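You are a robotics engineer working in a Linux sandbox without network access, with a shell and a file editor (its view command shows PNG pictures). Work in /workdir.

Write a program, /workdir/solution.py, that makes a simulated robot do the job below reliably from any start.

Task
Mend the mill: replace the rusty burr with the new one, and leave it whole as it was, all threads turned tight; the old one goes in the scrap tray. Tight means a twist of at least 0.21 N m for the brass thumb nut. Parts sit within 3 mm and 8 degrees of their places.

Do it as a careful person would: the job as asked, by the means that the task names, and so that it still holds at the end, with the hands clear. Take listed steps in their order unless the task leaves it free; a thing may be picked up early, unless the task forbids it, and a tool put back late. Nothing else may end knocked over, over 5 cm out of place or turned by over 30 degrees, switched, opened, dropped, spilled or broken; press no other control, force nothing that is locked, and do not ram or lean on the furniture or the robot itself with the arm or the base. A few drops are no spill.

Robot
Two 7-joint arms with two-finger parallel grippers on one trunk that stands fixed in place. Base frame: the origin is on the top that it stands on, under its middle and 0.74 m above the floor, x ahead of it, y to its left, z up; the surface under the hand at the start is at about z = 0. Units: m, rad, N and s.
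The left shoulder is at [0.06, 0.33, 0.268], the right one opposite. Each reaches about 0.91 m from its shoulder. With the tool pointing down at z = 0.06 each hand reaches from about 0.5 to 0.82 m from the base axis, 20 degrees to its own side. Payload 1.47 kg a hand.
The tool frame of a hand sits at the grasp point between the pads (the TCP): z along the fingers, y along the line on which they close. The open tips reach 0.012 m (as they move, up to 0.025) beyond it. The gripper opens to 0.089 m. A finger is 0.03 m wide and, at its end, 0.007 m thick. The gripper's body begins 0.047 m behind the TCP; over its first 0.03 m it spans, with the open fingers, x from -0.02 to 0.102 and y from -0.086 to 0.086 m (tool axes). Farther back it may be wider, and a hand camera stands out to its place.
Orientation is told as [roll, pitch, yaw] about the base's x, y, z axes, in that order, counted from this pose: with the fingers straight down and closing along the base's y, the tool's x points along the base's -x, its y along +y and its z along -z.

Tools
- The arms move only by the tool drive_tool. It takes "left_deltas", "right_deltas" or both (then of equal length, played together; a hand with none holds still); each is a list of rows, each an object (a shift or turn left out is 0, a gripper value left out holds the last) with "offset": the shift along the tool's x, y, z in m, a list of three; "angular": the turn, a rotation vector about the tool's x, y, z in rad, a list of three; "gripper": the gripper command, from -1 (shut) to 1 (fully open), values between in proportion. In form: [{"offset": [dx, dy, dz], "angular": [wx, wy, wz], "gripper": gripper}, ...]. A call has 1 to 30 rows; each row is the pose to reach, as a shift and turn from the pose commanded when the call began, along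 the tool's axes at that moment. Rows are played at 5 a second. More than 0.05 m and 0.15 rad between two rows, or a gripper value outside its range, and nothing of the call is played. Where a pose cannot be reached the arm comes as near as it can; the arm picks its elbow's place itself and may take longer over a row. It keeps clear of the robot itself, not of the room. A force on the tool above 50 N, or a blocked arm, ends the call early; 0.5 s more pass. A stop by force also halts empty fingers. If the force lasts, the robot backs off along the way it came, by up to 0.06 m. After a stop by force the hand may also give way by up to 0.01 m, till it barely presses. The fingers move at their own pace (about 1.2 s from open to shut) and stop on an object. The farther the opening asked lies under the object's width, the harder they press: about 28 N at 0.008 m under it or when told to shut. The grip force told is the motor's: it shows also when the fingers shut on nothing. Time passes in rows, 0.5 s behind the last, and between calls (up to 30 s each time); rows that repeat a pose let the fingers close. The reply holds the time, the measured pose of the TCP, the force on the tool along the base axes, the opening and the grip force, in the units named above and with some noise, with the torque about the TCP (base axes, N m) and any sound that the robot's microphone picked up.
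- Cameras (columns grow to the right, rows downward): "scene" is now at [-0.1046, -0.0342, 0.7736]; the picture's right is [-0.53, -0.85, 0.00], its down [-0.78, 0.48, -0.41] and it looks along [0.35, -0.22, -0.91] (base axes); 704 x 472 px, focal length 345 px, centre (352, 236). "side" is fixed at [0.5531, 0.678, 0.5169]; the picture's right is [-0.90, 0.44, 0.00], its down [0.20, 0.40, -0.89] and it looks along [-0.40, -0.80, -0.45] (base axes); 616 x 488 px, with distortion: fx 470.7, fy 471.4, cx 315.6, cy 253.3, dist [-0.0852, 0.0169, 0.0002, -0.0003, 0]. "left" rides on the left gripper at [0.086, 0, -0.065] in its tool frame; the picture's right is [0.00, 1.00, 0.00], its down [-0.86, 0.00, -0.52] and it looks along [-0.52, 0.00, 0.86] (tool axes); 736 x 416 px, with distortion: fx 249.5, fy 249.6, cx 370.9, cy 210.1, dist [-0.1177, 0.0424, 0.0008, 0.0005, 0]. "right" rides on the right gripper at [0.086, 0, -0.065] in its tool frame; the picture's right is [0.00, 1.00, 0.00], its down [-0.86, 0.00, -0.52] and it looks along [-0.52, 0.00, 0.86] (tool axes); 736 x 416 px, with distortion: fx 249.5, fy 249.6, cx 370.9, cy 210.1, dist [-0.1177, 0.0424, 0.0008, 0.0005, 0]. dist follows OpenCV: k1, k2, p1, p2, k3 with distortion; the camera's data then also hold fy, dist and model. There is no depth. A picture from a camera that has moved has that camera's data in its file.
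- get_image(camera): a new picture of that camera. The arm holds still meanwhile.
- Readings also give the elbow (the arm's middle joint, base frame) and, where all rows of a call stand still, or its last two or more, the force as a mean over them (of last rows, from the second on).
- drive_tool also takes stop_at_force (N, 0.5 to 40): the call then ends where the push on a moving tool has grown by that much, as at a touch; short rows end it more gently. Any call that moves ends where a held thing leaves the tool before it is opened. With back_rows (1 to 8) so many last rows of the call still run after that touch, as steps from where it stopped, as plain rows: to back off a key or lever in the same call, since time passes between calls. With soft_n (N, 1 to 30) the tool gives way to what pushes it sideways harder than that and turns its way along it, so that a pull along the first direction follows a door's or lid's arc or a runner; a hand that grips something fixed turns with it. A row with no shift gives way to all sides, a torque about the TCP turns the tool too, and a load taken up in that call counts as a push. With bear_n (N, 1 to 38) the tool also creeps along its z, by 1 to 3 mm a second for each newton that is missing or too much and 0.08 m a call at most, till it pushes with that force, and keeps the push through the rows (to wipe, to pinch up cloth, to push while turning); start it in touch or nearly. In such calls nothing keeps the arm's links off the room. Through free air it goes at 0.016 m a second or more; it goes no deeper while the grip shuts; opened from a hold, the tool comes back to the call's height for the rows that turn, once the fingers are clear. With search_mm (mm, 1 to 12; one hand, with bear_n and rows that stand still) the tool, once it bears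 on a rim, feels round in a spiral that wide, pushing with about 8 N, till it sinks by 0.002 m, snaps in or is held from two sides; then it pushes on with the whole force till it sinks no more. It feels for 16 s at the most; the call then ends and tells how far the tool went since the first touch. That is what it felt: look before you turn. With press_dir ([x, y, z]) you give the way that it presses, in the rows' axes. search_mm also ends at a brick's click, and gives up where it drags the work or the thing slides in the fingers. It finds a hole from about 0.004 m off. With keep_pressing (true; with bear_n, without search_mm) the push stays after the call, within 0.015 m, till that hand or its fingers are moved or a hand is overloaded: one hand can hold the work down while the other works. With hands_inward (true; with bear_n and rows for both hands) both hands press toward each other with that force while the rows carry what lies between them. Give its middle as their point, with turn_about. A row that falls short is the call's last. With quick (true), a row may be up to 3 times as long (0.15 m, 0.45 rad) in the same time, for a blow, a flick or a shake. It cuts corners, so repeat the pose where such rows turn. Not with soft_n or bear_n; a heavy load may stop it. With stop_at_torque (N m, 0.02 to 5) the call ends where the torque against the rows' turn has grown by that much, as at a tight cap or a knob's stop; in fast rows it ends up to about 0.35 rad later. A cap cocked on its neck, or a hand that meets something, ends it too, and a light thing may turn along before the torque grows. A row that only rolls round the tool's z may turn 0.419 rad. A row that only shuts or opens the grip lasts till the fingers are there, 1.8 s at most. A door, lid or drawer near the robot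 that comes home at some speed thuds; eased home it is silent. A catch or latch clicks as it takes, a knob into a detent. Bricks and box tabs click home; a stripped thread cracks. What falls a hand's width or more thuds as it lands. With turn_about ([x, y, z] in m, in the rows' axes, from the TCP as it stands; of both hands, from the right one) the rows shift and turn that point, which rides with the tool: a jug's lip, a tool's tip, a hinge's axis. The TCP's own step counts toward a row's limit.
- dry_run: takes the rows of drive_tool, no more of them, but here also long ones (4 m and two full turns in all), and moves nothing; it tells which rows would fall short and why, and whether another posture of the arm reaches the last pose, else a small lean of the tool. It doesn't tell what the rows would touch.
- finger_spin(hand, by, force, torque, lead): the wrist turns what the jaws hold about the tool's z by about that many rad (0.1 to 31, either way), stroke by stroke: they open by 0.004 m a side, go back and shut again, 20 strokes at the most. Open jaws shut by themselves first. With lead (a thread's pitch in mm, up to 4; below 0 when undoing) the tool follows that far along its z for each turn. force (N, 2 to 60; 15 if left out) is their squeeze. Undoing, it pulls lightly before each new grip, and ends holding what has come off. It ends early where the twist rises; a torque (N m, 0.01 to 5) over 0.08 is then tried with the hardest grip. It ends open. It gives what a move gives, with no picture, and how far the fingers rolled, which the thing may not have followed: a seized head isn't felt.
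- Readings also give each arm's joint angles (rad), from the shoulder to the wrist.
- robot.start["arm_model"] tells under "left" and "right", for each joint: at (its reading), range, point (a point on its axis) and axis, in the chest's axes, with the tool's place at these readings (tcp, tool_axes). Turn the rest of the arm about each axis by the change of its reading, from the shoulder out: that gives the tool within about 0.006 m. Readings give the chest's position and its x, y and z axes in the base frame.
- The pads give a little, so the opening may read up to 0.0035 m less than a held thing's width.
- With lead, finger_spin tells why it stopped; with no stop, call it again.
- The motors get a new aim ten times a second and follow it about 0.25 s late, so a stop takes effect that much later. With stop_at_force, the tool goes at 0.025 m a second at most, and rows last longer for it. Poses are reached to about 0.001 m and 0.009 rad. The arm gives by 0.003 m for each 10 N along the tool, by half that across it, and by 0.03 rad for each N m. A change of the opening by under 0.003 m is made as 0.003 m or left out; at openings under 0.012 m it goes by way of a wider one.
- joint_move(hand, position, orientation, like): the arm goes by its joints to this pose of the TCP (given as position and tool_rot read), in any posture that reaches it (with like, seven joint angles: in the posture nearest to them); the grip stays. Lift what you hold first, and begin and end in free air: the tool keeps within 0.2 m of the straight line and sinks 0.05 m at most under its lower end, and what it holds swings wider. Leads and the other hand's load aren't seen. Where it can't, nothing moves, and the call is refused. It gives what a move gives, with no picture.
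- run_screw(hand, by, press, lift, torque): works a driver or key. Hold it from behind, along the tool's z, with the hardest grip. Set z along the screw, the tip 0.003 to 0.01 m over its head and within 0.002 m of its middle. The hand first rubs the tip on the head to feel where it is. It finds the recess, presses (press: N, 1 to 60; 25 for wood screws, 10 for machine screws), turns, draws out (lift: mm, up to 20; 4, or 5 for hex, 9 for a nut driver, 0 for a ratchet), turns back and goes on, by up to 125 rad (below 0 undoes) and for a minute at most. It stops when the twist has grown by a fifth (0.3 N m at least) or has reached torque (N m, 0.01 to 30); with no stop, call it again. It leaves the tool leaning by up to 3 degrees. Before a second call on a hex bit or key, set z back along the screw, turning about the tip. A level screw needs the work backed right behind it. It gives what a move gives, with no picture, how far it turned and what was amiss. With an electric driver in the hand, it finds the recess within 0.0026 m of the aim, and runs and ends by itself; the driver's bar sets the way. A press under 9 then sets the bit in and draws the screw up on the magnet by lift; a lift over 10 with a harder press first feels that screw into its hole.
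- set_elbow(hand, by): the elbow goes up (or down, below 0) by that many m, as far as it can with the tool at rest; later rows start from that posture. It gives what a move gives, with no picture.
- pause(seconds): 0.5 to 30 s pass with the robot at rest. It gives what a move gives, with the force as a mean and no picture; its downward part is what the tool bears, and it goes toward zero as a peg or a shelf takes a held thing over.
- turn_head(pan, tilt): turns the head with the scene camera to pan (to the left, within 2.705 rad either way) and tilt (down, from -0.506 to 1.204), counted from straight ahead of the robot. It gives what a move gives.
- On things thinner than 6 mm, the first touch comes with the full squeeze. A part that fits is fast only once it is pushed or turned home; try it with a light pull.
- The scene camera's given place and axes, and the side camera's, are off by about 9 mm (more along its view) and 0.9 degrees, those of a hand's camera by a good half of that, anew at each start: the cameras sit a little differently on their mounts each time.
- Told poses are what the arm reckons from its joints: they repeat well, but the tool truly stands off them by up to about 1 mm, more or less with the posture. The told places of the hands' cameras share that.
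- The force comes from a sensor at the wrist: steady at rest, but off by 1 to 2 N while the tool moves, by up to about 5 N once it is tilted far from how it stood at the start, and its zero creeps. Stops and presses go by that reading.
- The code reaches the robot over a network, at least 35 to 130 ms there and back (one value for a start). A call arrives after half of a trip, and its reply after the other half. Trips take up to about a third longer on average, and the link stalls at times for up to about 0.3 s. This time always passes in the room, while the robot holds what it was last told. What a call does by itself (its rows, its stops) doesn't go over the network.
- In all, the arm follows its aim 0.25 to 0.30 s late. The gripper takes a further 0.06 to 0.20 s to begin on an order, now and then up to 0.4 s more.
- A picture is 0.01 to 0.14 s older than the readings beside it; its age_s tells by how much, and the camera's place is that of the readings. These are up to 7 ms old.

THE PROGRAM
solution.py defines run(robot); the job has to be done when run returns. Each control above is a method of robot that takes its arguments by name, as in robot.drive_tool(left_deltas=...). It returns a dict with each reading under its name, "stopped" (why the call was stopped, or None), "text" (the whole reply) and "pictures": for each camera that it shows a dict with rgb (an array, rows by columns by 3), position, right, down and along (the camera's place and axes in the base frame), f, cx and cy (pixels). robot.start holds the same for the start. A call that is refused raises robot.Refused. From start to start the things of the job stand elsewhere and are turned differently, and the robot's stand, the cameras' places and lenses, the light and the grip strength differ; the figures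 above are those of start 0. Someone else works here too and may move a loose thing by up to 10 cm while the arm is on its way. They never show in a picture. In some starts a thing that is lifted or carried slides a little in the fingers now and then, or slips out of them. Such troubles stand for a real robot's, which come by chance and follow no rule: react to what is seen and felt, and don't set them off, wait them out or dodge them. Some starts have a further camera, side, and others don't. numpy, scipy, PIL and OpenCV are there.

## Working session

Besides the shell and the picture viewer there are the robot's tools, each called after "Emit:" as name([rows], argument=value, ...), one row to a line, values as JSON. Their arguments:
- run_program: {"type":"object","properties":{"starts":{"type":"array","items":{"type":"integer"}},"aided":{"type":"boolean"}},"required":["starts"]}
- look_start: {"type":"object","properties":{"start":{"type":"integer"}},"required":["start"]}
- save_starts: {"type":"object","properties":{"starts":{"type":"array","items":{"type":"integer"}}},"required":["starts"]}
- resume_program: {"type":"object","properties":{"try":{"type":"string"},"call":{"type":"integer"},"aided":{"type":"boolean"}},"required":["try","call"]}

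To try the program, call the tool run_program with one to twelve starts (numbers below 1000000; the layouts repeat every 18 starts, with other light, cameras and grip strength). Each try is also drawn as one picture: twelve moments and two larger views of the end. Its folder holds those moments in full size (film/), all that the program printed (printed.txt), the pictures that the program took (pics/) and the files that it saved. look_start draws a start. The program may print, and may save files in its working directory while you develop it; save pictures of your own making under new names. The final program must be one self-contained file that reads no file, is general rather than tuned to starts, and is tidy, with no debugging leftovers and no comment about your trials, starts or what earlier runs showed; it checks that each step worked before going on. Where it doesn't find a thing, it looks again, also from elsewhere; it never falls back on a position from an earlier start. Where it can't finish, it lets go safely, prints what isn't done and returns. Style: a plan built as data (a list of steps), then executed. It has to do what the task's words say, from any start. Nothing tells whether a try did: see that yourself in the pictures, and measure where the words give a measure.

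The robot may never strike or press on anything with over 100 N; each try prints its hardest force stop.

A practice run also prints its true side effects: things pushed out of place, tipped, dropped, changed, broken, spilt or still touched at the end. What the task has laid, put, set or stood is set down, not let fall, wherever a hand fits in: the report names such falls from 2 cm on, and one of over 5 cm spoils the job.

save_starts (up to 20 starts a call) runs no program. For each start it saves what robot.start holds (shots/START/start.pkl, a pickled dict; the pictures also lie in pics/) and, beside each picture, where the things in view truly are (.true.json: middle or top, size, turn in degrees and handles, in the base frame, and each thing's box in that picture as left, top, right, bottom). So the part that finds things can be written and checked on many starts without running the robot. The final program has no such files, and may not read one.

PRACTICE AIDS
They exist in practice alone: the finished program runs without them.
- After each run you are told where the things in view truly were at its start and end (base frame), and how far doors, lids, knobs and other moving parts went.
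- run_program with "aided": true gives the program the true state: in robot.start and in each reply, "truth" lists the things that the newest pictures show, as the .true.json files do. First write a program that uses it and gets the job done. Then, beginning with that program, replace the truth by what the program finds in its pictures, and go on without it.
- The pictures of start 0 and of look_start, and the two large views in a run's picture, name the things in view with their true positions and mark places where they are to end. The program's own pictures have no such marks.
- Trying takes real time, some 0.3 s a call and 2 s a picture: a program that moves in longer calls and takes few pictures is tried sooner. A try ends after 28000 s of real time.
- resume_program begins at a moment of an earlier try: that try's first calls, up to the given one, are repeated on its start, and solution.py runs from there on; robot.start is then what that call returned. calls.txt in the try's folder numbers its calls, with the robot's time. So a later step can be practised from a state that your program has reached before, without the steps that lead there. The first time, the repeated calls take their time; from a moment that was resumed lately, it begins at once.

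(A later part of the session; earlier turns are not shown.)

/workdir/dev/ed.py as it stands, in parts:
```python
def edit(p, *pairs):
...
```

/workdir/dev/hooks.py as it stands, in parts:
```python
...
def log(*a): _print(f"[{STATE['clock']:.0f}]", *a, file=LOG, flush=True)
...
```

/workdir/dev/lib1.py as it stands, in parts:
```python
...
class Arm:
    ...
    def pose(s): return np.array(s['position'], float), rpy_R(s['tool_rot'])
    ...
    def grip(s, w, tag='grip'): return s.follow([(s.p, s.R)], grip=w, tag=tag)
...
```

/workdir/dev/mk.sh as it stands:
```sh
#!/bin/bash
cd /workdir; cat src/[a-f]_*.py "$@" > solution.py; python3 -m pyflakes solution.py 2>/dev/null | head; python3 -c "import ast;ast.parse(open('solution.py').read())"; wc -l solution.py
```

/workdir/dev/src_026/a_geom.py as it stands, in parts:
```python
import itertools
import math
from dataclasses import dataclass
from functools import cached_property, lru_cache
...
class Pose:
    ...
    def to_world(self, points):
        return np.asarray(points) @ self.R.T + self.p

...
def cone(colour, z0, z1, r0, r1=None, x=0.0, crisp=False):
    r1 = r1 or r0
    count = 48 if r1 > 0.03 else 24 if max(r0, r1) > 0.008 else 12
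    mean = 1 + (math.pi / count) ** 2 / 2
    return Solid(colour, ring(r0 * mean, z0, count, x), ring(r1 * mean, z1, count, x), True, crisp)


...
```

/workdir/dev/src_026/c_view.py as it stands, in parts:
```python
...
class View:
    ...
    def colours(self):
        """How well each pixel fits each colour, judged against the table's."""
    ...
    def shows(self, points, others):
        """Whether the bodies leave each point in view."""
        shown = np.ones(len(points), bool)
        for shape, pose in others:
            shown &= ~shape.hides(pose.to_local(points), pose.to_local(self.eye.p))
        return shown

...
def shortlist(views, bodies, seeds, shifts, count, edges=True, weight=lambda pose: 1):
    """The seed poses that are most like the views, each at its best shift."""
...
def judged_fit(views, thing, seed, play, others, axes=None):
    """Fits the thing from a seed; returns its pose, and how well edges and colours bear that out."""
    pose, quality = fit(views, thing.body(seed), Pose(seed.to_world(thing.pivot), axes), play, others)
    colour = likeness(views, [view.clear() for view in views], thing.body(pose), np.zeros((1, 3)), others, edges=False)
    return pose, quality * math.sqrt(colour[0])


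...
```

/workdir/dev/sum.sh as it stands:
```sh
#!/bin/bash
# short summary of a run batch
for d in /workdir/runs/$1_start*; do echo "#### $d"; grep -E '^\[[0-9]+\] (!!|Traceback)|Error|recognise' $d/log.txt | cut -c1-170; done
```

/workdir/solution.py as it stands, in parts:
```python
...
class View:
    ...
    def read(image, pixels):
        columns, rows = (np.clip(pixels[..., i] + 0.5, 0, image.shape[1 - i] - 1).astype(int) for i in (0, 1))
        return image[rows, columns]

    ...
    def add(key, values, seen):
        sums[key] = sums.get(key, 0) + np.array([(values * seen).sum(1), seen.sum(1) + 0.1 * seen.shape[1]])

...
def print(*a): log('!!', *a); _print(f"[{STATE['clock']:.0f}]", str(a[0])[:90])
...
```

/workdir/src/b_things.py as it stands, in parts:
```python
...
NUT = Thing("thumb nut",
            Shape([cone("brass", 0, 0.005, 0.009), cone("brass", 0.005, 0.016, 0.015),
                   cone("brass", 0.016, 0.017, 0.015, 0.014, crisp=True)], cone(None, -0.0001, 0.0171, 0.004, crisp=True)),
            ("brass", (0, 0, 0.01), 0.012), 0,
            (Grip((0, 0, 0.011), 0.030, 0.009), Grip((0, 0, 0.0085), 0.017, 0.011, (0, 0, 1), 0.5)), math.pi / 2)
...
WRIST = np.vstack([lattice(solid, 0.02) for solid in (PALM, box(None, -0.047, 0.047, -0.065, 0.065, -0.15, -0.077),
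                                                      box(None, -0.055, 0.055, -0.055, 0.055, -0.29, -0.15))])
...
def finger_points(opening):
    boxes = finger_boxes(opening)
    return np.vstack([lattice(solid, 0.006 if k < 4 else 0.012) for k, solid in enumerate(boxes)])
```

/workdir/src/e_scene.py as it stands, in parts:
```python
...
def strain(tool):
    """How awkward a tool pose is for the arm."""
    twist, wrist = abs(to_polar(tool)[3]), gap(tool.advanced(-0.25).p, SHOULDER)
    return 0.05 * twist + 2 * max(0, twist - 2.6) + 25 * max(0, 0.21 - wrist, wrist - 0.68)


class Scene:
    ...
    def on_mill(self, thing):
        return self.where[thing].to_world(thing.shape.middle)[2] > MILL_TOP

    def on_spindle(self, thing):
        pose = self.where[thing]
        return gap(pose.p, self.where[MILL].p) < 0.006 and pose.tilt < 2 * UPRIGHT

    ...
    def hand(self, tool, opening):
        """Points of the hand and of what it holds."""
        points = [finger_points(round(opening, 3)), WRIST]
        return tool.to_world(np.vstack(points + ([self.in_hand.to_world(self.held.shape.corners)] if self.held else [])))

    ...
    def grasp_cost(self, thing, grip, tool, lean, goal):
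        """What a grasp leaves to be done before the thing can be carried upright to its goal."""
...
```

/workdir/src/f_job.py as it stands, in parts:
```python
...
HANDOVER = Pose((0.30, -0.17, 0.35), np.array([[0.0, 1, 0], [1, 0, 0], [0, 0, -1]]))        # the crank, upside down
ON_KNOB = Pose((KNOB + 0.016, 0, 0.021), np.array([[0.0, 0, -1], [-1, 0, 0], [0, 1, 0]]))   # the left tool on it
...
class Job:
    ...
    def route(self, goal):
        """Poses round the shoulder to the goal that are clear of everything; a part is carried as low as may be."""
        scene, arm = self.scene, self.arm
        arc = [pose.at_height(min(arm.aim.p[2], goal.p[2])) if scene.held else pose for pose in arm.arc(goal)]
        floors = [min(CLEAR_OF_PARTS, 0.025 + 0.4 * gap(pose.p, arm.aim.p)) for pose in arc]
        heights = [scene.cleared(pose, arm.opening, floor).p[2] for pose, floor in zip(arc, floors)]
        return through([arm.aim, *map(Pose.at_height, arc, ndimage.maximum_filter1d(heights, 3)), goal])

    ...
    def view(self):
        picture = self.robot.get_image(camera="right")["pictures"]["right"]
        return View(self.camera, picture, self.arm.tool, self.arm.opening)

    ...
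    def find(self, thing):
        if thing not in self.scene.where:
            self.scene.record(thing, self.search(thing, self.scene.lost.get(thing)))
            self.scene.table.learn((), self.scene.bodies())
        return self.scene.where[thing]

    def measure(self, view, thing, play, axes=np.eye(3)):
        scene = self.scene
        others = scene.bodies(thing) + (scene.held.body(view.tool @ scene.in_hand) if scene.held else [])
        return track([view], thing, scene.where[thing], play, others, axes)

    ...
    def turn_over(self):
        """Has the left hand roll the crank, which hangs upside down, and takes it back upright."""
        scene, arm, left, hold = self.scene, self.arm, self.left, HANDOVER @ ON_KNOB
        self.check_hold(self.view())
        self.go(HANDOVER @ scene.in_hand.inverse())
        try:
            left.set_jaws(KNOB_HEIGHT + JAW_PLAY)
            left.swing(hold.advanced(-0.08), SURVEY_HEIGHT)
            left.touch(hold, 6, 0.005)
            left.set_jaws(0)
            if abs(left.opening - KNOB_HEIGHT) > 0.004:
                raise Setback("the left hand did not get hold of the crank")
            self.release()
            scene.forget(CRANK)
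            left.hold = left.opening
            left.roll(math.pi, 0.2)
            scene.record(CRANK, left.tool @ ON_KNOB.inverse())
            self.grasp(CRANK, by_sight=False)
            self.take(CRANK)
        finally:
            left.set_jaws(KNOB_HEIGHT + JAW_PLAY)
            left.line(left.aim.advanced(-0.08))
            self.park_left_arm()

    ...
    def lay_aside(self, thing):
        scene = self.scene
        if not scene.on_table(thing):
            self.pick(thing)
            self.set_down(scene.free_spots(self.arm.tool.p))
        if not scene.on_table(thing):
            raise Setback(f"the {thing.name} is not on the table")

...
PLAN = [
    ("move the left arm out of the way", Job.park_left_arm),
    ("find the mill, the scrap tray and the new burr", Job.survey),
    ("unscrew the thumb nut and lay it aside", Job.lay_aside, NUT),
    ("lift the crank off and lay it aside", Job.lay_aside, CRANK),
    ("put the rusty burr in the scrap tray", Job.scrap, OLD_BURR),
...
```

```bash
cd /workdir; dev/sum.sh 027; grep -v ' dry ' runs/028_start224/log.txt | cut -c1-190 | head -48; grep -c ' dry ' runs/028_start224/log.txt;  grep ' dry ' runs/028_start224/log.txt | head -5 | cut -c1-200
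```

```text
#### /workdir/runs/027_start208
[462]     recognise crank (264,-125,165) y-121 t91 err(-2.1,-3.8,14.7,-0.1,-7.9) credit 0.35 20.2s
[462]     recognise crank (271,-114,115) y-122 t73 err(2.2,3.8,-4.0,-1.4,-26.4) credit 0.19 20.6s
[462]     recognise crank (270,-117,143) y-121 t100 err(1.4,0.1,1.6,-0.3,1.3) credit 0.44 19.0s
[499]     recognise crank (269,-117,140) y-121 t99 err(0.5,0.2,-0.3,0.2,-0.5) credit 0.42 26.1s
[0] == start_nut
[685]   #2 set_jaws/1 p(60.4,2.4,379.6) tw0.00 ln(0.00,-0.00) F(0.0,0.0,0.0) Tz0.0 w35.3 q3=-0.0 
[689]   #3 go/17 p(90.3,0.1,147.2) tw-1.58 ln(0.30,0.01) F(0.4,-0.1,-0.1) Tz-0.01 w35.3 q3=0.0 
[689]   #4 pic 1 confirm
[689]     track thumb nut (61,12,15) y-3 t90 err(-0.4,-0.6,0.1,0.0,-0.2) credit 0.59 0.1s
[693]   #5 touch/17 p(65.5,2.1,70.5) tw-1.62 ln(0.30,-0.01) F(0.1,-0.1,0.2) Tz-0.01 w35.3 q3=0.1 
[693]   #6 pic 2 confirm
[693]     track thumb nut (58,12,15) y-4 t90 err(-3.9,-0.5,0.1,0.0,-0.2) credit 0.49 0.1s
[694]   #7 touch/9 p(65.8,2.2,70.7) tw-1.62 ln(0.30,-0.01) F(0.1,-0.1,0.2) Tz-0.01 w35.3 q3=0.1 
[694] !! setback: the fingers did not get hold of the thumb nut
[696]   #8 set_jaws/1 p(65.8,2.2,70.7) tw-1.62 ln(0.30,-0.01) F(0.1,0.0,0.2) Tz-0.01 w53.3 q3=0.1 
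[698]   #9 touch/10 p(65.9,2.0,120.8) tw-1.62 ln(0.29,-0.01) F(0.1,0.0,-0.1) Tz0.0 w53.3 q3=0.1 
[700]   #11 views_from/5 p(57.9,12.4,235.3) tw-1.60 ln(0.01,-0.00) F(0.2,0.2,0.2) Tz-0.01 w53.3 q3=0.2 
[700]   #12 pic 3 views_from
[704]   #14 views_from/14 p(58.0,12.0,272.2) tw0.00 ln(0.01,-0.00) F(0.2,-0.1,0.1) Tz-0.01 w53.3 q3=-0.0 
[704]   #15 pic 4 views_from
[704]     recognise thumb nut (61,11,14) y-4 t89 err(-0.2,-1.1,-0.7,0.0,-1.5) credit 0.36 1.1s
[708]   #19 views_from/1 p(61.6,1.1,271.1) tw0.00 ln(0.01,-0.00) F(0.1,0.3,0.3) Tz-0.01 w53.3 q3=-0.0 
[708]   #20 pic 5 views_from
[712]   #22 views_from/14 p(60.9,1.4,212.6) tw-1.60 ln(0.01,0.00) F(0.0,0.0,0.2) Tz0.0 w53.3 q3=0.2 
[712]   #23 pic 6 views_from
[712]     recognise thumb nut (61,12,17) y-4 t92 err(-0.3,-0.3,1.7,0.0,1.6) credit 0.31 1.9s
[722]   #64 go/14 p(61.7,1.4,380.0) tw0.00 ln(0.00,-0.00) F(-0.2,0.3,0.1) Tz-0.02 w53.3 q3=-0.0 
[723]   #65 straighten/0 p(60.4,1.3,380.2) tw-0.00 ln(0.00,-0.00) F(0.0,0.2,0.3) Tz-0.01 w53.3 q3=-0.0 
[723] !! setback: the arm cannot get there
[724]   #66 set_jaws/1 p(60.5,1.4,380.1) tw-0.00 ln(0.00,-0.00) F(0.0,0.1,0.3) Tz-0.01 w71.3 q3=-0.0 
[728]   #68 set_jaws/1 p(60.5,1.4,380.1) tw-0.00 ln(0.00,-0.00) F(0.1,0.1,0.3) Tz-0.01 w35.3 q3=-0.0 
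[732]   #69 go/21 p(130.7,-2.9,130.0) tw1.72 ln(0.75,0.08) F(0.0,0.3,0.0) Tz0.02 w35.3 q3=-0.9 
[732]   #70 pic 7 confirm
[732]     track thumb nut (63,12,16) y-4 t92 err(1.5,-0.6,0.3,0.0,1.6) credit 0.49 0.1s
[736]   #71 touch/16 p(77.3,2.3,71.6) tw1.57 ln(0.75,-0.03) F(0.1,0.2,0.2) Tz0.02 w35.3 q3=-0.8 
[736]   #72 pic 8 confirm
[736]     track thumb nut (74,7,16) y1 t92 err(13.3,-5.9,0.3,0.0,1.6) credit 0.00 0.1s
[736] !! setback: the thumb nut is not where it was
[738]   #73 set_jaws/1 p(77.4,2.2,71.7) tw1.57 ln(0.75,-0.03) F(0.1,0.2,0.2) Tz0.02 w53.3 q3=-0.8 
[740]   #74 touch/10 p(77.6,1.9,121.7) tw1.57 ln(0.75,-0.03) F(-0.1,0.1,-0.3) Tz0.01 w53.3 q3=-0.8 
[743]   #76 views_from/9 p(64.2,11.8,243.1) tw1.60 ln(0.04,-0.00) F(-0.2,0.0,0.2) Tz0.0 w53.3 q3=-0.2 
[743]   #77 pic 9 views_from
[746]   #79 views_from/14 p(64.6,11.4,257.3) tw-0.00 ln(0.04,-0.01) F(0.0,0.1,0.1) Tz0.0 w53.3 q3=0.0 
[746]   #80 pic 10 views_from
[750]   #82 views_from/14 p(63.4,11.7,236.0) tw-1.60 ln(0.04,-0.00) F(-0.2,0.2,0.3) Tz0.0 w53.3 q3=0.3 
[750]   #83 pic 11 views_from
[750]     recognise thumb nut (62,12,15) y-4 t90 err(0.1,-1.0,-0.4,0.0,-0.3) credit 0.26 2.0s
[756]   #85 views_from/2 p(59.0,4.7,213.2) tw-1.61 ln(0.04,-0.00) F(0.0,-0.2,0.3) Tz-0.01 w53.3 q3=0.3 
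[756]   #86 pic 12 views_from
[760]   #88 views_from/14 p(62.1,4.6,272.6) tw0.00 ln(0.04,0.00) F(0.0,0.3,0.4) Tz0.0 w53.3 q3=0.0 
[760]   #89 pic 13 views_from
[760]     recognise thumb nut (61,12,15) y-2 t90 err(-0.7,-0.8,0.2,0.0,-0.5) credit 0.37 1.6s
167
[704]   #16 dry right hand would fall short: row 12, 13, 14 (row 12: the arm would meet the robot's body; short by 0.005 m and 0.07 rad; no clear posture reaches the last pose from here;
[704]   #17 dry right hand would fall short: row 12, 13, 14 (row 12: the arm would meet the robot's body; short by 0.002 m and 0.122 rad; no clear posture reaches the last pose from here
[712]   #24 dry right hand would fall short: row 14 (row 14: the arm would meet the robot's body; short by 0.025 m and 0.0 rad; another posture of the arm reaches the last pose)
[712]   #25 dry right hand would fall short: row 6 (row 6: the arm would meet the robot's body; short by 0.03 m and 0.0 rad; another posture of the arm reaches the last pose)
[712]   #26 dry right hand would fall short: row 5 (row 5: the arm would meet the robot's body; short by 0.039 m and 0.0 rad; no clear posture reaches the last pose from here; it does wi
```

```bash
cd /workdir; awk 'length > 120 {print FILENAME":"FNR": "$0}' src/*.py; dev/mk.sh; python3 -m pyflakes solution.py; python3 -m pycodestyle --max-line-length=120 solution.py 2>&1 | head; python3 - <<'E'
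import ast,re,collections
s=open('/workdir/solution.py').read(); t=ast.parse(s)
names=set()
for n in ast.walk(t):
    if isinstance(n,(ast.FunctionDef,ast.ClassDef)): names.add(n.name)
for n in t.body:
    if isinstance(n,ast.Assign):
        for x in ast.walk(n.targets[0]):
            if isinstance(x,ast.Name): names.add(x.id)
print([n for n in names if len(re.findall(r'\b'+n+r'\b',s))<2])
E
```

```text
src/b_things.py:41:                    cone("brass", 0.016, 0.017, 0.015, 0.014, crisp=True)], cone(None, -0.0001, 0.0171, 0.004, crisp=True)),
src/c_view.py:210:                 add(colour, view.read(view.colours[colour], pixels), view.read(mask, pixels) * view.shows(points, others))
src/c_view.py:268:     fits = [judged_fit(views, thing, seed, play, others, axes) for seed in shortlist(views, thing.body, seeds, shifts, 3)]
src/d_arm.py:120:         angle = abs(by[1] + by[3]) + math.hypot(*by[4:]) + abs(by[1]) * max(math.hypot(*start[4:]), math.hypot(*end[4:]))
src/e_scene.py:103:         return tool.to_world(np.vstack(points + ([self.in_hand.to_world(self.held.shape.corners)] if self.held else [])))
src/e_scene.py:147:                     found.append((grip.cost + strain(tool) + self.grasp_cost(thing, grip, tool, lean, goal), tool, grip))
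src/e_scene.py:167:         return cost + 0.7 * (second != (pose.tilt > 1)) + 0.3 * slant + 4 * max(0, slant - (0.55 if axis[0] < -0.01 else 1.1))
src/f_job.py:118:         """Looks for a thing: in the given views, round where it was last and round the mill, then all over the table."""
src/f_job.py:494:         """Carries out a step; after each setback it empties the hand, finds what is lost and takes the step up again."""
1580 solution.py
python3.13: No module named pycodestyle
['__matmul__']
python3.13: No module named pyflakes
```

```bash
cd /workdir; export OMP_NUM_THREADS=1; python3 - <<'E'
import sys; sys.path.insert(0,'dev')
from ed import edit
edit('a_geom.py', ('''import itertools
import math
''', '''"""Mends the coffee mill: thumb nut and crank off, rusty burr into the scrap tray, new burr in, all back on and tight.

The right arm does the work. It finds and measures the things with its hand camera, by fitting their known shapes to
the pictures. PLAN, at the end of the file, lists the steps; each checks its result and is taken up again if it fails.
"""
import itertools
import math
'''))
edit('b_things.py', ('''                   cone("brass", 0.016, 0.017, 0.015, 0.014, crisp=True)], cone(None, -0.0001, 0.0171, 0.004, crisp=True)),''',
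'''                   cone("brass", 0.016, 0.017, 0.015, 0.014, crisp=True)],
                  cone(None, -0.0001, 0.0171, 0.004, crisp=True)),'''))
edit('c_view.py', ('''                add(colour, view.read(view.colours[colour], pixels), view.read(mask, pixels) * view.shows(points, others))''',
'''                seen = view.read(mask, pixels) * view.shows(points, others)
                add(colour, view.read(view.colours[colour], pixels), seen)'''),
('''    fits = [judged_fit(views, thing, seed, play, others, axes) for seed in shortlist(views, thing.body, seeds, shifts, 3)]
    return max(fits, key=lambda pair: pair[1])''', '''    seeds = shortlist(views, thing.body, seeds, shifts, 3)
    return max((judged_fit(views, thing, seed, play, others, axes) for seed in seeds), key=lambda pair: pair[1])'''))
edit('d_arm.py', ('''        angle = abs(by[1] + by[3]) + math.hypot(*by[4:]) + abs(by[1]) * max(math.hypot(*start[4:]), math.hypot(*end[4:]))''',
'''        lean = max(math.hypot(*start[4:]), math.hypot(*end[4:]))
        angle = abs(by[1] + by[3]) + math.hypot(*by[4:]) + abs(by[1]) * lean'''))
edit('e_scene.py', ('''        points = [finger_points(round(opening, 3)), WRIST]
        return tool.to_world(np.vstack(points + ([self.in_hand.to_world(self.held.shape.corners)] if self.held else [])))''',
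'''        load = [self.in_hand.to_world(self.held.shape.corners)] if self.held else []
        return tool.to_world(np.vstack([finger_points(round(opening, 3)), WRIST] + load))'''),
('''                    found.append((grip.cost + strain(tool) + self.grasp_cost(thing, grip, tool, lean, goal), tool, grip))''',
'''                    cost = grip.cost + strain(tool) + self.grasp_cost(thing, grip, tool, lean, goal)
                    found.append((cost, tool, grip))'''),
('''        return cost + 0.7 * (second != (pose.tilt > 1)) + 0.3 * slant + 4 * max(0, slant - (0.55 if axis[0] < -0.01 else 1.1))''',
'''        most = 0.55 if axis[0] < -0.01 else 1.1     # the tool cannot lean far with its camera underneath
        return cost + 0.7 * (second != (pose.tilt > 1)) + 0.3 * slant + 4 * max(0, slant - most)'''))
edit('f_job.py', ('''Looks for a thing: in the given views, round where it was last and round the mill, then all over the table.''',
 '''Looks for a thing in the given views, round where it was last, round the mill, then all over the table.'''),
('''Carries out a step; after each setback it empties the hand, finds what is lost and takes the step up again.''',
 '''Carries out a step; after a setback it empties the hand, finds what is lost and takes the step up again.'''))
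E
awk 'length > 120 {print FILENAME":"FNR": "$0}' src/*.py; dev/mk.sh dev/hooks.py; python3 - <<'E'
import ast
t=ast.parse(open('/workdir/solution.py').read())
for f in ast.walk(t):
    if isinstance(f,ast.FunctionDef):
        st={n.id for n in ast.walk(f) if isinstance(n,ast.Name) and isinstance(n.ctx,ast.Store)}|{a.arg for a in f.args.args}
        ld={n.id for n in ast.walk(f) if isinstance(n,ast.Name) and isinstance(n.ctx,ast.Load)}
        if st-ld-{'_','self'}: print(f.name, st-ld)
E
```

```text
1643 solution.py
turn_over {'arm'}
start_nut {'_', 'arm'}
```

Emit:
run_program(starts=[231,232,233,234,235,236,237,238,239,240,241,242], aided=true)

```text
start 231: the program ran to its end; ended at 485 s after 232 calls; force stops 0; side effects: none; picture: runs/029_start231/film.png
truly, at the start (base frame, m): coffee mill middle [0.229, 0.06, 0.083], turned -105.0 degrees; new burr middle [0.394, 0.186, 0.029], turned -110.0 degrees; mill crank middle [0.219, 0.023, 0.161], turned -105.0 degrees; brass thumb nut middle [0.229, 0.06, 0.162], turned -105.0 degrees; rusty burr middle [0.229, 0.06, 0.123], turned -105.0 degrees; scrap top [0.29, -0.19, 0.004], turned -90.0 degrees; scrap tray middle [0.29, -0.19, 0.013], turned -90.0 degrees
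truly, at the end (base frame, m): coffee mill middle [0.23, 0.06, 0.083], turned -105.0 degrees; new burr middle [0.23, 0.06, 0.123], turned -104.0 degrees; mill crank middle [0.219, 0.023, 0.161], turned -106.0 degrees; brass thumb nut middle [0.23, 0.06, 0.162], turned -173.0 degrees; rusty burr middle [0.291, -0.19, 0.033], turned -125.0 degrees; scrap top [0.29, -0.19, 0.004], turned -90.0 degrees; leaflet middle [0.46, 0.543, 0.133], turned -107.0 degrees
[485] The mill is mended.
t=485 pics=34 cpu=36 mem=303

start 232: the program ran to its end; ended at 502 s after 235 calls; force stops 0; side effects: none; picture: runs/029_start232/film.png
truly, at the start (base frame, m): coffee mill middle [0.375, -0.208, 0.083], turned -93.0 degrees; new burr middle [0.329, -0.336, 0.029], turned -113.0 degrees; mill crank middle [0.373, -0.246, 0.161], turned -93.0 degrees; brass thumb nut middle [0.375, -0.208, 0.162], turned -93.0 degrees; rusty burr middle [0.375, -0.208, 0.123], turned -93.0 degrees; scrap top [0.29, -0.44, 0.004], turned -90.0 degrees; scrap tray middle [0.29, -0.44, 0.013], turned -90.0 degrees; leaflet middle [0.477, 0.242, 0.133], turned -95.0 degrees
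truly, at the end (base frame, m): coffee mill middle [0.375, -0.207, 0.083], turned -93.0 degrees; new burr middle [0.375, -0.207, 0.123], turned 28.0 degrees; mill crank middle [0.373, -0.245, 0.161], turned -94.0 degrees; brass thumb nut middle [0.375, -0.207, 0.162], turned -152.0 degrees; rusty burr middle [0.291, -0.439, 0.033], turned -138.0 degrees; scrap top [0.29, -0.44, 0.004], turned -90.0 degrees; scrap tray middle [0.29, -0.44, 0.013], turned -90.0 degrees
[502] The mill is mended.
t=502 pics=34 cpu=43 mem=304

start 233: the program ran to its end; ended at 485 s after 234 calls; force stops 0; side effects: none; picture: runs/029_start233/film.png
truly, at the start (base frame, m): coffee mill middle [0.22, 0.079, 0.083], turned -45.0 degrees; new burr middle [0.413, 0.054, 0.029], turned -11.0 degrees; mill crank middle [0.248, 0.052, 0.161], turned -45.0 degrees; brass thumb nut middle [0.22, 0.079, 0.162], turned -45.0 degrees; rusty burr middle [0.22, 0.079, 0.123], turned -45.0 degrees; scrap top [0.34, -0.14, 0.004], turned -90.0 degrees; scrap tray middle [0.34, -0.14, 0.013], turned -90.0 degrees
truly, at the end (base frame, m): coffee mill middle [0.221, 0.079, 0.083], turned -45.0 degrees; new burr middle [0.221, 0.079, 0.123], turned 15.0 degrees; mill crank middle [0.249, 0.053, 0.161], turned -43.0 degrees; brass thumb nut middle [0.221, 0.079, 0.162], turned -106.0 degrees; rusty burr middle [0.342, -0.14, 0.033], turned -74.0 degrees; scrap top [0.34, -0.14, 0.004], turned -90.0 degrees; leaflet middle [0.507, 0.467, 0.133], turned -107.0 degrees; scrap tray middle [0.34, -0.14, 0.013], turned -90.0 degrees
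[485] The mill is mended.
t=485 pics=34 cpu=37 mem=301

start 234: the program ran to its end; ended at 470 s after 227 calls; force stops 0; side effects: none; picture: runs/029_start234/film.png
truly, at the start (base frame, m): coffee mill middle [0.198, -0.071, 0.083], turned -47.0 degrees; new burr middle [0.274, -0.232, 0.029], turned -103.0 degrees; mill crank middle [0.225, -0.099, 0.161], turned -47.0 degrees; brass thumb nut middle [0.198, -0.071, 0.162], turned -47.0 degrees; rusty burr middle [0.198, -0.071, 0.123], turned -47.0 degrees; scrap top [0.24, -0.49, 0.004], turned -90.0 degrees; leaflet middle [0.533, 0.096, 0.133], turned -97.0 degrees; scrap tray middle [0.24, -0.49, 0.013], turned -90.0 degrees
truly, at the end (base frame, m): coffee mill middle [0.197, -0.071, 0.083], turned -46.0 degrees; new burr middle [0.197, -0.071, 0.123], turned -45.0 degrees; mill crank middle [0.223, -0.099, 0.161], turned -47.0 degrees; brass thumb nut middle [0.197, -0.071, 0.162], turned -51.0 degrees; rusty burr middle [0.241, -0.489, 0.033], turned -154.0 degrees; scrap top [0.24, -0.49, 0.004], turned -90.0 degrees
[470] The mill is mended.
t=470 pics=34 cpu=37 mem=302

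start 235: the program ran to its end; ended at 620 s after 295 calls; force stops 0; side effects: none; picture: runs/029_start235/film.png
truly, at the start (base frame, m): coffee mill middle [0.293, 0.072, 0.083], turned -88.0 degrees; new burr middle [0.421, -0.06, 0.029], turned 48.0 degrees; mill crank middle [0.294, 0.033, 0.161], turned -88.0 degrees; brass thumb nut middle [0.293, 0.072, 0.162], turned -88.0 degrees; rusty burr middle [0.293, 0.072, 0.123], turned -88.0 degrees; scrap top [0.34, -0.24, 0.004], turned -90.0 degrees; leaflet middle [0.525, 0.313, 0.133], turned -92.0 degrees; scrap tray middle [0.34, -0.24, 0.013], turned -90.0 degrees
truly, at the end (base frame, m): coffee mill middle [0.293, 0.072, 0.083], turned -88.0 degrees; new burr middle [0.293, 0.072, 0.123], turned 96.0 degrees; mill crank middle [0.296, 0.034, 0.161], turned -86.0 degrees; brass thumb nut middle [0.293, 0.072, 0.162], turned -87.0 degrees; rusty burr middle [0.342, -0.241, 0.033], turned -122.0 degrees; scrap top [0.34, -0.24, 0.004], turned -90.0 degrees; leaflet middle [0.525, 0.313, 0.133], turned -92.0 degrees
[296] setback: the part slipped in the fingers
[388] setback: the part slipped in the fingers
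[620] The mill is mended.
t=620 pics=51 cpu=73 mem=300

start 236: the program ran to its end; ended at 475 s after 226 calls; force stops 0; side effects: none; picture: runs/029_start236/film.png
truly, at the start (base frame, m): coffee mill middle [0.383, -0.267, 0.083], turned -77.0 degrees; new burr middle [0.249, -0.294, 0.029], turned 53.0 degrees; mill crank middle [0.392, -0.305, 0.161], turned -77.0 degrees; brass thumb nut middle [0.383, -0.267, 0.162], turned -77.0 degrees; rusty burr middle [0.383, -0.267, 0.123], turned -77.0 degrees; scrap top [0.34, -0.49, 0.004], turned -90.0 degrees; scrap tray middle [0.34, -0.49, 0.013], turned -90.0 degrees; leaflet middle [0.587, 0.058, 0.133], turned -103.0 degrees
truly, at the end (base frame, m): coffee mill middle [0.381, -0.267, 0.083], turned -76.0 degrees; new burr middle [0.381, -0.267, 0.123], turned -15.0 degrees; mill crank middle [0.392, -0.304, 0.161], turned -73.0 degrees; brass thumb nut middle [0.381, -0.267, 0.162], turned -80.0 degrees; rusty burr middle [0.341, -0.489, 0.033], turned -96.0 degrees; scrap top [0.34, -0.49, 0.004], turned -90.0 degrees; scrap tray middle [0.34, -0.49, 0.013], turned -90.0 degrees
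[475] The mill is mended.
t=475 pics=34 cpu=36 mem=300

start 237: the program ran to its end; ended at 540 s after 252 calls; force stops 0; side effects: none; picture: runs/029_start237/film.png
truly, at the start (base frame, m): coffee mill middle [0.188, 0.016, 0.083], turned -92.0 degrees; new burr middle [0.308, -0.008, 0.029], turned 117.0 degrees; mill crank middle [0.187, -0.023, 0.161], turned -92.0 degrees; brass thumb nut middle [0.188, 0.016, 0.162], turned -92.0 degrees; rusty burr middle [0.188, 0.016, 0.123], turned -92.0 degrees; scrap top [0.336, -0.176, 0.004], turned -146.0 degrees; scrap tray middle [0.336, -0.176, 0.013], turned -146.0 degrees
truly, at the end (base frame, m): coffee mill middle [0.188, 0.016, 0.083], turned -92.0 degrees; new burr middle [0.188, 0.016, 0.123], turned 149.0 degrees; mill crank middle [0.188, -0.023, 0.161], turned -90.0 degrees; brass thumb nut middle [0.188, 0.016, 0.162], turned -170.0 degrees; rusty burr middle [0.338, -0.177, 0.033], turned -128.0 degrees; scrap top [0.336, -0.176, 0.004], turned -146.0 degrees; leaflet middle [0.546, 0.463, 0.133], turned -88.0 degrees; scrap tray middle [0.336, -0.176, 0.013], turned -146.0 degrees
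[347] setback: the thumb nut is not where it was
[540] The mill is mended.
t=540 pics=39 cpu=43 mem=298

start 238: the program ran to its end; ended at 468 s after 227 calls; force stops 0; side effects: none; picture: runs/029_start238/film.png
truly, at the start (base frame, m): coffee mill middle [0.135, -0.149, 0.083], turned -41.0 degrees; new burr middle [0.364, -0.373, 0.029], turned 16.0 degrees; mill crank middle [0.165, -0.175, 0.161], turned -41.0 degrees; brass thumb nut middle [0.135, -0.149, 0.162], turned -41.0 degrees; rusty burr middle [0.135, -0.149, 0.123], turned -41.0 degrees; scrap top [0.309, -0.474, 0.004], turned 175.0 degrees; scrap tray middle [0.309, -0.474, 0.013], turned 175.0 degrees; leaflet middle [0.531, 0.166, 0.133], turned -99.0 degrees
truly, at the end (base frame, m): coffee mill middle [0.135, -0.149, 0.083], turned -41.0 degrees; new burr middle [0.135, -0.149, 0.123], turned 140.0 degrees; mill crank middle [0.164, -0.174, 0.161], turned -42.0 degrees; brass thumb nut middle [0.135, -0.149, 0.162], turned -44.0 degrees; rusty burr middle [0.312, -0.475, 0.033], turned -143.0 degrees; scrap top [0.309, -0.474, 0.004], turned 175.0 degrees
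[468] The mill is mended.
t=468 pics=34 cpu=38 mem=304

start 239: the program ran to its end; ended at 493 s after 243 calls; force stops 0; side effects: none; picture: runs/029_start239/film.png
truly, at the start (base frame, m): coffee mill middle [0.313, -0.21, 0.083], turned -142.0 degrees; new burr middle [0.257, -0.413, 0.029], turned 84.0 degrees; mill crank middle [0.283, -0.234, 0.161], turned -142.0 degrees; brass thumb nut middle [0.313, -0.21, 0.162], turned -142.0 degrees; rusty burr middle [0.313, -0.21, 0.123], turned -142.0 degrees; scrap top [0.29, -0.54, 0.004], turned -90.0 degrees; leaflet middle [0.583, -0.025, 0.133], turned -83.0 degrees; scrap tray middle [0.29, -0.54, 0.013], turned -90.0 degrees
truly, at the end (base frame, m): coffee mill middle [0.313, -0.21, 0.083], turned -142.0 degrees; new burr middle [0.314, -0.21, 0.123], turned 159.0 degrees; mill crank middle [0.283, -0.233, 0.161], turned -143.0 degrees; brass thumb nut middle [0.313, -0.21, 0.162], turned -149.0 degrees; rusty burr middle [0.291, -0.54, 0.033], turned 161.0 degrees; scrap top [0.29, -0.54, 0.004], turned -90.0 degrees; leaflet middle [0.583, -0.025, 0.133], turned -83.0 degrees
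[244] setback: the new burr is not where it was
[493] The mill is mended.
t=493 pics=39 cpu=43 mem=295

start 240: the program ran to its end; ended at 525 s after 252 calls; force stops 0; side effects: none; picture: runs/029_start240/film.png
truly, at the start (base frame, m): coffee mill middle [0.32, -0.196, 0.083], turned -103.0 degrees; new burr middle [0.4, -0.402, 0.029], turned -144.0 degrees; mill crank middle [0.311, -0.234, 0.161], turned -103.0 degrees; brass thumb nut middle [0.32, -0.196, 0.162], turned -103.0 degrees; rusty burr middle [0.32, -0.196, 0.123], turned -103.0 degrees; scrap top [0.263, -0.446, 0.004], turned 125.0 degrees; leaflet middle [0.598, 0.012, 0.133], turned -85.0 degrees; scrap tray middle [0.263, -0.446, 0.013], turned 125.0 degrees
truly, at the end (base frame, m): coffee mill middle [0.32, -0.196, 0.083], turned -102.0 degrees; new burr middle [0.32, -0.196, 0.123], turned -102.0 degrees; mill crank middle [0.311, -0.234, 0.161], turned -104.0 degrees; brass thumb nut middle [0.32, -0.196, 0.162], turned -164.0 degrees; rusty burr middle [0.264, -0.448, 0.033], turned -166.0 degrees; scrap top [0.263, -0.446, 0.004], turned 125.0 degrees
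[266] setback: the new burr is not where it was
[525] The mill is mended.
t=525 pics=39 cpu=43 mem=298

start 241: the program ran to its end; ended at 485 s after 227 calls; force stops 0; side effects: none; picture: runs/029_start241/film.png
truly, at the start (base frame, m): coffee mill middle [0.309, -0.104, 0.083], turned -75.0 degrees; new burr middle [0.368, -0.341, 0.029], turned 75.0 degrees; mill crank middle [0.318, -0.141, 0.161], turned -75.0 degrees; brass thumb nut middle [0.309, -0.104, 0.162], turned -75.0 degrees; rusty burr middle [0.309, -0.104, 0.123], turned -75.0 degrees; scrap top [0.34, -0.49, 0.004], turned -90.0 degrees; scrap tray middle [0.34, -0.49, 0.013], turned -90.0 degrees; leaflet middle [0.588, 0.157, 0.133], turned -104.0 degrees
truly, at the end (base frame, m): coffee mill middle [0.308, -0.103, 0.083], turned -75.0 degrees; new burr middle [0.308, -0.103, 0.123], turned 105.0 degrees; mill crank middle [0.317, -0.14, 0.161], turned -77.0 degrees; brass thumb nut middle [0.308, -0.103, 0.162], turned -80.0 degrees; rusty burr middle [0.341, -0.489, 0.033], turned -142.0 degrees; scrap top [0.34, -0.49, 0.004], turned -90.0 degrees
[485] The mill is mended.
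t=485 pics=34 cpu=37 mem=300

start 242: the program ran to its end; ended at 519 s after 246 calls; force stops 0; side effects: none; picture: runs/029_start242/film.png
truly, at the start (base frame, m): coffee mill middle [0.118, -0.13, 0.083], turned -100.0 degrees; new burr middle [0.25, -0.256, 0.029], turned 115.0 degrees; mill crank middle [0.111, -0.168, 0.161], turned -100.0 degrees; brass thumb nut middle [0.118, -0.13, 0.162], turned -100.0 degrees; rusty burr middle [0.118, -0.13, 0.123], turned -100.0 degrees; scrap top [0.24, -0.39, 0.004], turned -90.0 degrees; scrap tray middle [0.24, -0.39, 0.013], turned -90.0 degrees
truly, at the end (base frame, m): coffee mill middle [0.117, -0.13, 0.083], turned -100.0 degrees; new burr middle [0.117, -0.129, 0.123], turned 141.0 degrees; mill crank middle [0.113, -0.167, 0.161], turned -97.0 degrees; brass thumb nut middle [0.117, -0.13, 0.162], turned -104.0 degrees; rusty burr middle [0.227, -0.385, 0.033], turned -176.0 degrees; scrap top [0.24, -0.39, 0.004], turned -90.0 degrees
[255] setback: the new burr is not where it was
[519] The mill is mended.
t=519 pics=39 cpu=44 mem=305
```

View /workdir/runs/029_start235/film.png

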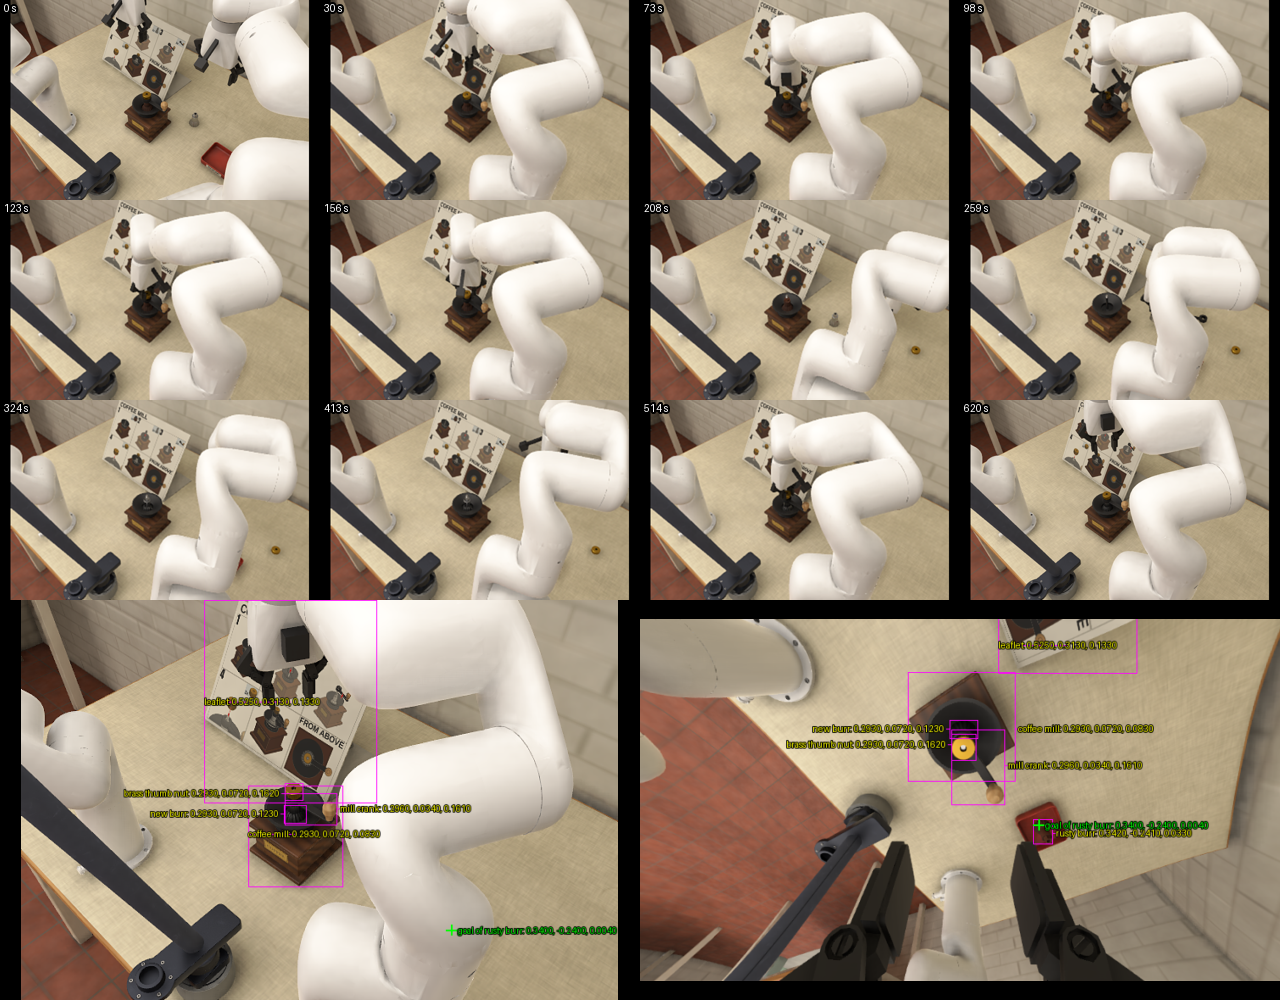

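```bash
cd /workdir; python3 - <<'E'
import sys; sys.path.insert(0,'dev')
from ed import edit
edit('f_job.py', ('''        scene, arm, left, hold = self.scene, self.arm, self.left, HANDOVER @ ON_KNOB''', '''        scene, left, hold = self.scene, self.left, HANDOVER @ ON_KNOB'''),
('''        scene, arm = self.scene, self.arm
        if scene.on_mill(NUT) and not scene.on_spindle(NUT):
            self.lay_aside(NUT)''', '''        scene = self.scene
        if scene.on_mill(NUT) and not scene.on_spindle(NUT):
            self.lay_aside(NUT)'''))
E
dev/mk.sh dev/hooks.py; cat > dev/stats.py <<'E'
import sys, glob, re
for d in sorted(glob.glob(f'/workdir/runs/{sys.argv[1]}_start*')):
    L = open(d + '/log.txt').read().split('\n'); txt = '\n'.join(L)
    tight = txt[txt.rfind('== tighten'):]
    tz = [float(x) for x in re.findall(r'roll/\d+ .*? Tz(-?[\d.]+) .*torque', tight)]
    F = max(sum(float(x) ** 2 for x in m) ** .5 for m in re.findall(r' F\((-?[\d.]+),(-?[\d.]+),(-?[\d.]+)\)', txt))
    cr = [(float(c), n) for n, c in re.findall(r'track (\w+ ?\w*) \(.*credit ([\d.]+)', txt)]
    feel = len(re.findall(r' lower/', txt)); offers = len(re.findall(r' offer_nut/5', txt))
    print(d[-3:], 'Tz', tz[-2:], 'Fmax %.0f' % F, 'feels', feel, 'offers', offers, 'low credits', sorted(cr)[:3])
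E
python3 dev/stats.py 029
```

```text
1643 solution.py
231 Tz [-0.03, -0.2] Fmax 7 feels 0 offers 1 low credits [(0.28, 'rusty burr'), (0.32, 'rusty burr'), (0.33, 'rusty burr')]
232 Tz [-0.03, -0.19] Fmax 8 feels 1 offers 1 low credits [(0.27, 'rusty burr'), (0.29, 'rusty burr'), (0.4, 'crank')]
233 Tz [0.04, -0.06] Fmax 8 feels 1 offers 1 low credits [(0.2, 'rusty burr'), (0.27, 'rusty burr'), (0.38, 'crank')]
234 Tz [-0.1, -0.03] Fmax 8 feels 0 offers 1 low credits [(0.32, 'rusty burr'), (0.43, 'rusty burr'), (0.48, 'rusty burr')]
235 Tz [-0.29, -0.16] Fmax 8 feels 0 offers 1 low credits [(0.28, 'rusty burr'), (0.35, 'rusty burr'), (0.38, 'rusty burr')]
236 Tz [-0.08, -0.07] Fmax 8 feels 1 offers 1 low credits [(0.2, 'rusty burr'), (0.29, 'rusty burr'), (0.39, 'rusty burr')]
237 Tz [-0.01, -0.15] Fmax 7 feels 2 offers 1 low credits [(0.0, 'thumb nut'), (0.24, 'rusty burr'), (0.32, 'rusty burr')]
238 Tz [-0.09, -0.28] Fmax 7 feels 0 offers 1 low credits [(0.31, 'rusty burr'), (0.37, 'rusty burr'), (0.39, 'new burr')]
239 Tz [-0.15, -0.19] Fmax 8 feels 1 offers 1 low credits [(0.01, 'new burr'), (0.28, 'rusty burr'), (0.29, 'rusty burr')]
240 Tz [-0.03, -0.14] Fmax 7 feels 1 offers 1 low credits [(0.01, 'new burr'), (0.29, 'rusty burr'), (0.35, 'rusty burr')]
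241 Tz [0.01, -0.13] Fmax 8 feels 1 offers 1 low credits [(0.31, 'rusty burr'), (0.39, 'rusty burr'), (0.42, 'crank')]
242 Tz [-0.03, -0.25] Fmax 7 feels 1 offers 1 low credits [(0.01, 'new burr'), (0.35, 'rusty burr'), (0.39, 'rusty burr')]
```

```bash
cd /workdir; python3 - <<'E'
import glob, re
rows=[]
for f in sorted(glob.glob('/workdir/runs/0[12][0-9]_start*/log.txt')):
    if int(f.split('/')[-2][:3])<13: continue
    t=open(f).read(); i=t.find('== scrap')
    if i<0: continue
    m=re.findall(r'track rusty burr \((-?\d+),(-?\d+),(\d+)\).*?(err\(.*?\))? credit ([\d.]+)', t[i:])
    if len(m)>=3 and m[0][2]=='94': rows.append((float(m[0][4]), float(m[1][4]), float(m[2][4]), f.split('/')[-2], m[0][3], m[1][3]))
print(len(rows))
for k in range(3):
    print(k); [print(r) for r in sorted(rows,key=lambda r:r[k])[:5]]
E
```

```text
13
0
(0.27, 0.2, 0.49, '029_start233', 'err(-1.2,0.1,-0.3,-2.7,0.0)', 'err(-0.9,-0.1,2.8,24.6,0.0)')
(0.28, 0.29, 0.47, '026_start222', 'err(-0.0,0.4,-0.1,-2.3,0.0)', 'err(0.1,0.6,0.6,-4.4,0.0)')
(0.3, 0.27, 0.44, '027_start208', 'err(0.5,-0.3,-0.5,-6.5,0.0)', 'err(0.4,-0.1,1.4,-8.9,0.0)')
(0.33, 0.28, 0.42, '019_start213', 'err(0.6,0.0,-0.4,-4.6,0.0)', 'err(0.9,-0.0,0.5,-5.5,0.0)')
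(0.35, 0.31, 0.48, '026_start225', 'err(-0.2,0.4,-0.2,1.1,0.0)', 'err(-0.2,0.6,0.1,1.3,0.0)')
1
(0.27, 0.2, 0.49, '029_start233', 'err(-1.2,0.1,-0.3,-2.7,0.0)', 'err(-0.9,-0.1,2.8,24.6,0.0)')
(0.3, 0.27, 0.44, '027_start208', 'err(0.5,-0.3,-0.5,-6.5,0.0)', 'err(0.4,-0.1,1.4,-8.9,0.0)')
(0.33, 0.28, 0.42, '019_start213', 'err(0.6,0.0,-0.4,-4.6,0.0)', 'err(0.9,-0.0,0.5,-5.5,0.0)')
(0.41, 0.29, 0.46, '015_start30', 'err(-0.9,0.4,-1.0,-2.8,0.0)', 'err(-1.0,0.6,-0.3,-2.7,0.0)')
(0.28, 0.29, 0.47, '026_start222', 'err(-0.0,0.4,-0.1,-2.3,0.0)', 'err(0.1,0.6,0.6,-4.4,0.0)')
2
(0.42, 0.31, 0.3, '026_start230', 'err(-0.0,-0.1,-0.9,-2.7,0.0)', 'err(0.1,-0.0,-0.3,-7.6,0.0)')
(0.33, 0.28, 0.42, '019_start213', 'err(0.6,0.0,-0.4,-4.6,0.0)', 'err(0.9,-0.0,0.5,-5.5,0.0)')
(0.3, 0.27, 0.44, '027_start208', 'err(0.5,-0.3,-0.5,-6.5,0.0)', 'err(0.4,-0.1,1.4,-8.9,0.0)')
(0.41, 0.29, 0.46, '015_start30', 'err(-0.9,0.4,-1.0,-2.8,0.0)', 'err(-1.0,0.6,-0.3,-2.7,0.0)')
(0.28, 0.29, 0.47, '026_start222', 'err(-0.0,0.4,-0.1,-2.3,0.0)', 'err(0.1,0.6,0.6,-4.4,0.0)')
```

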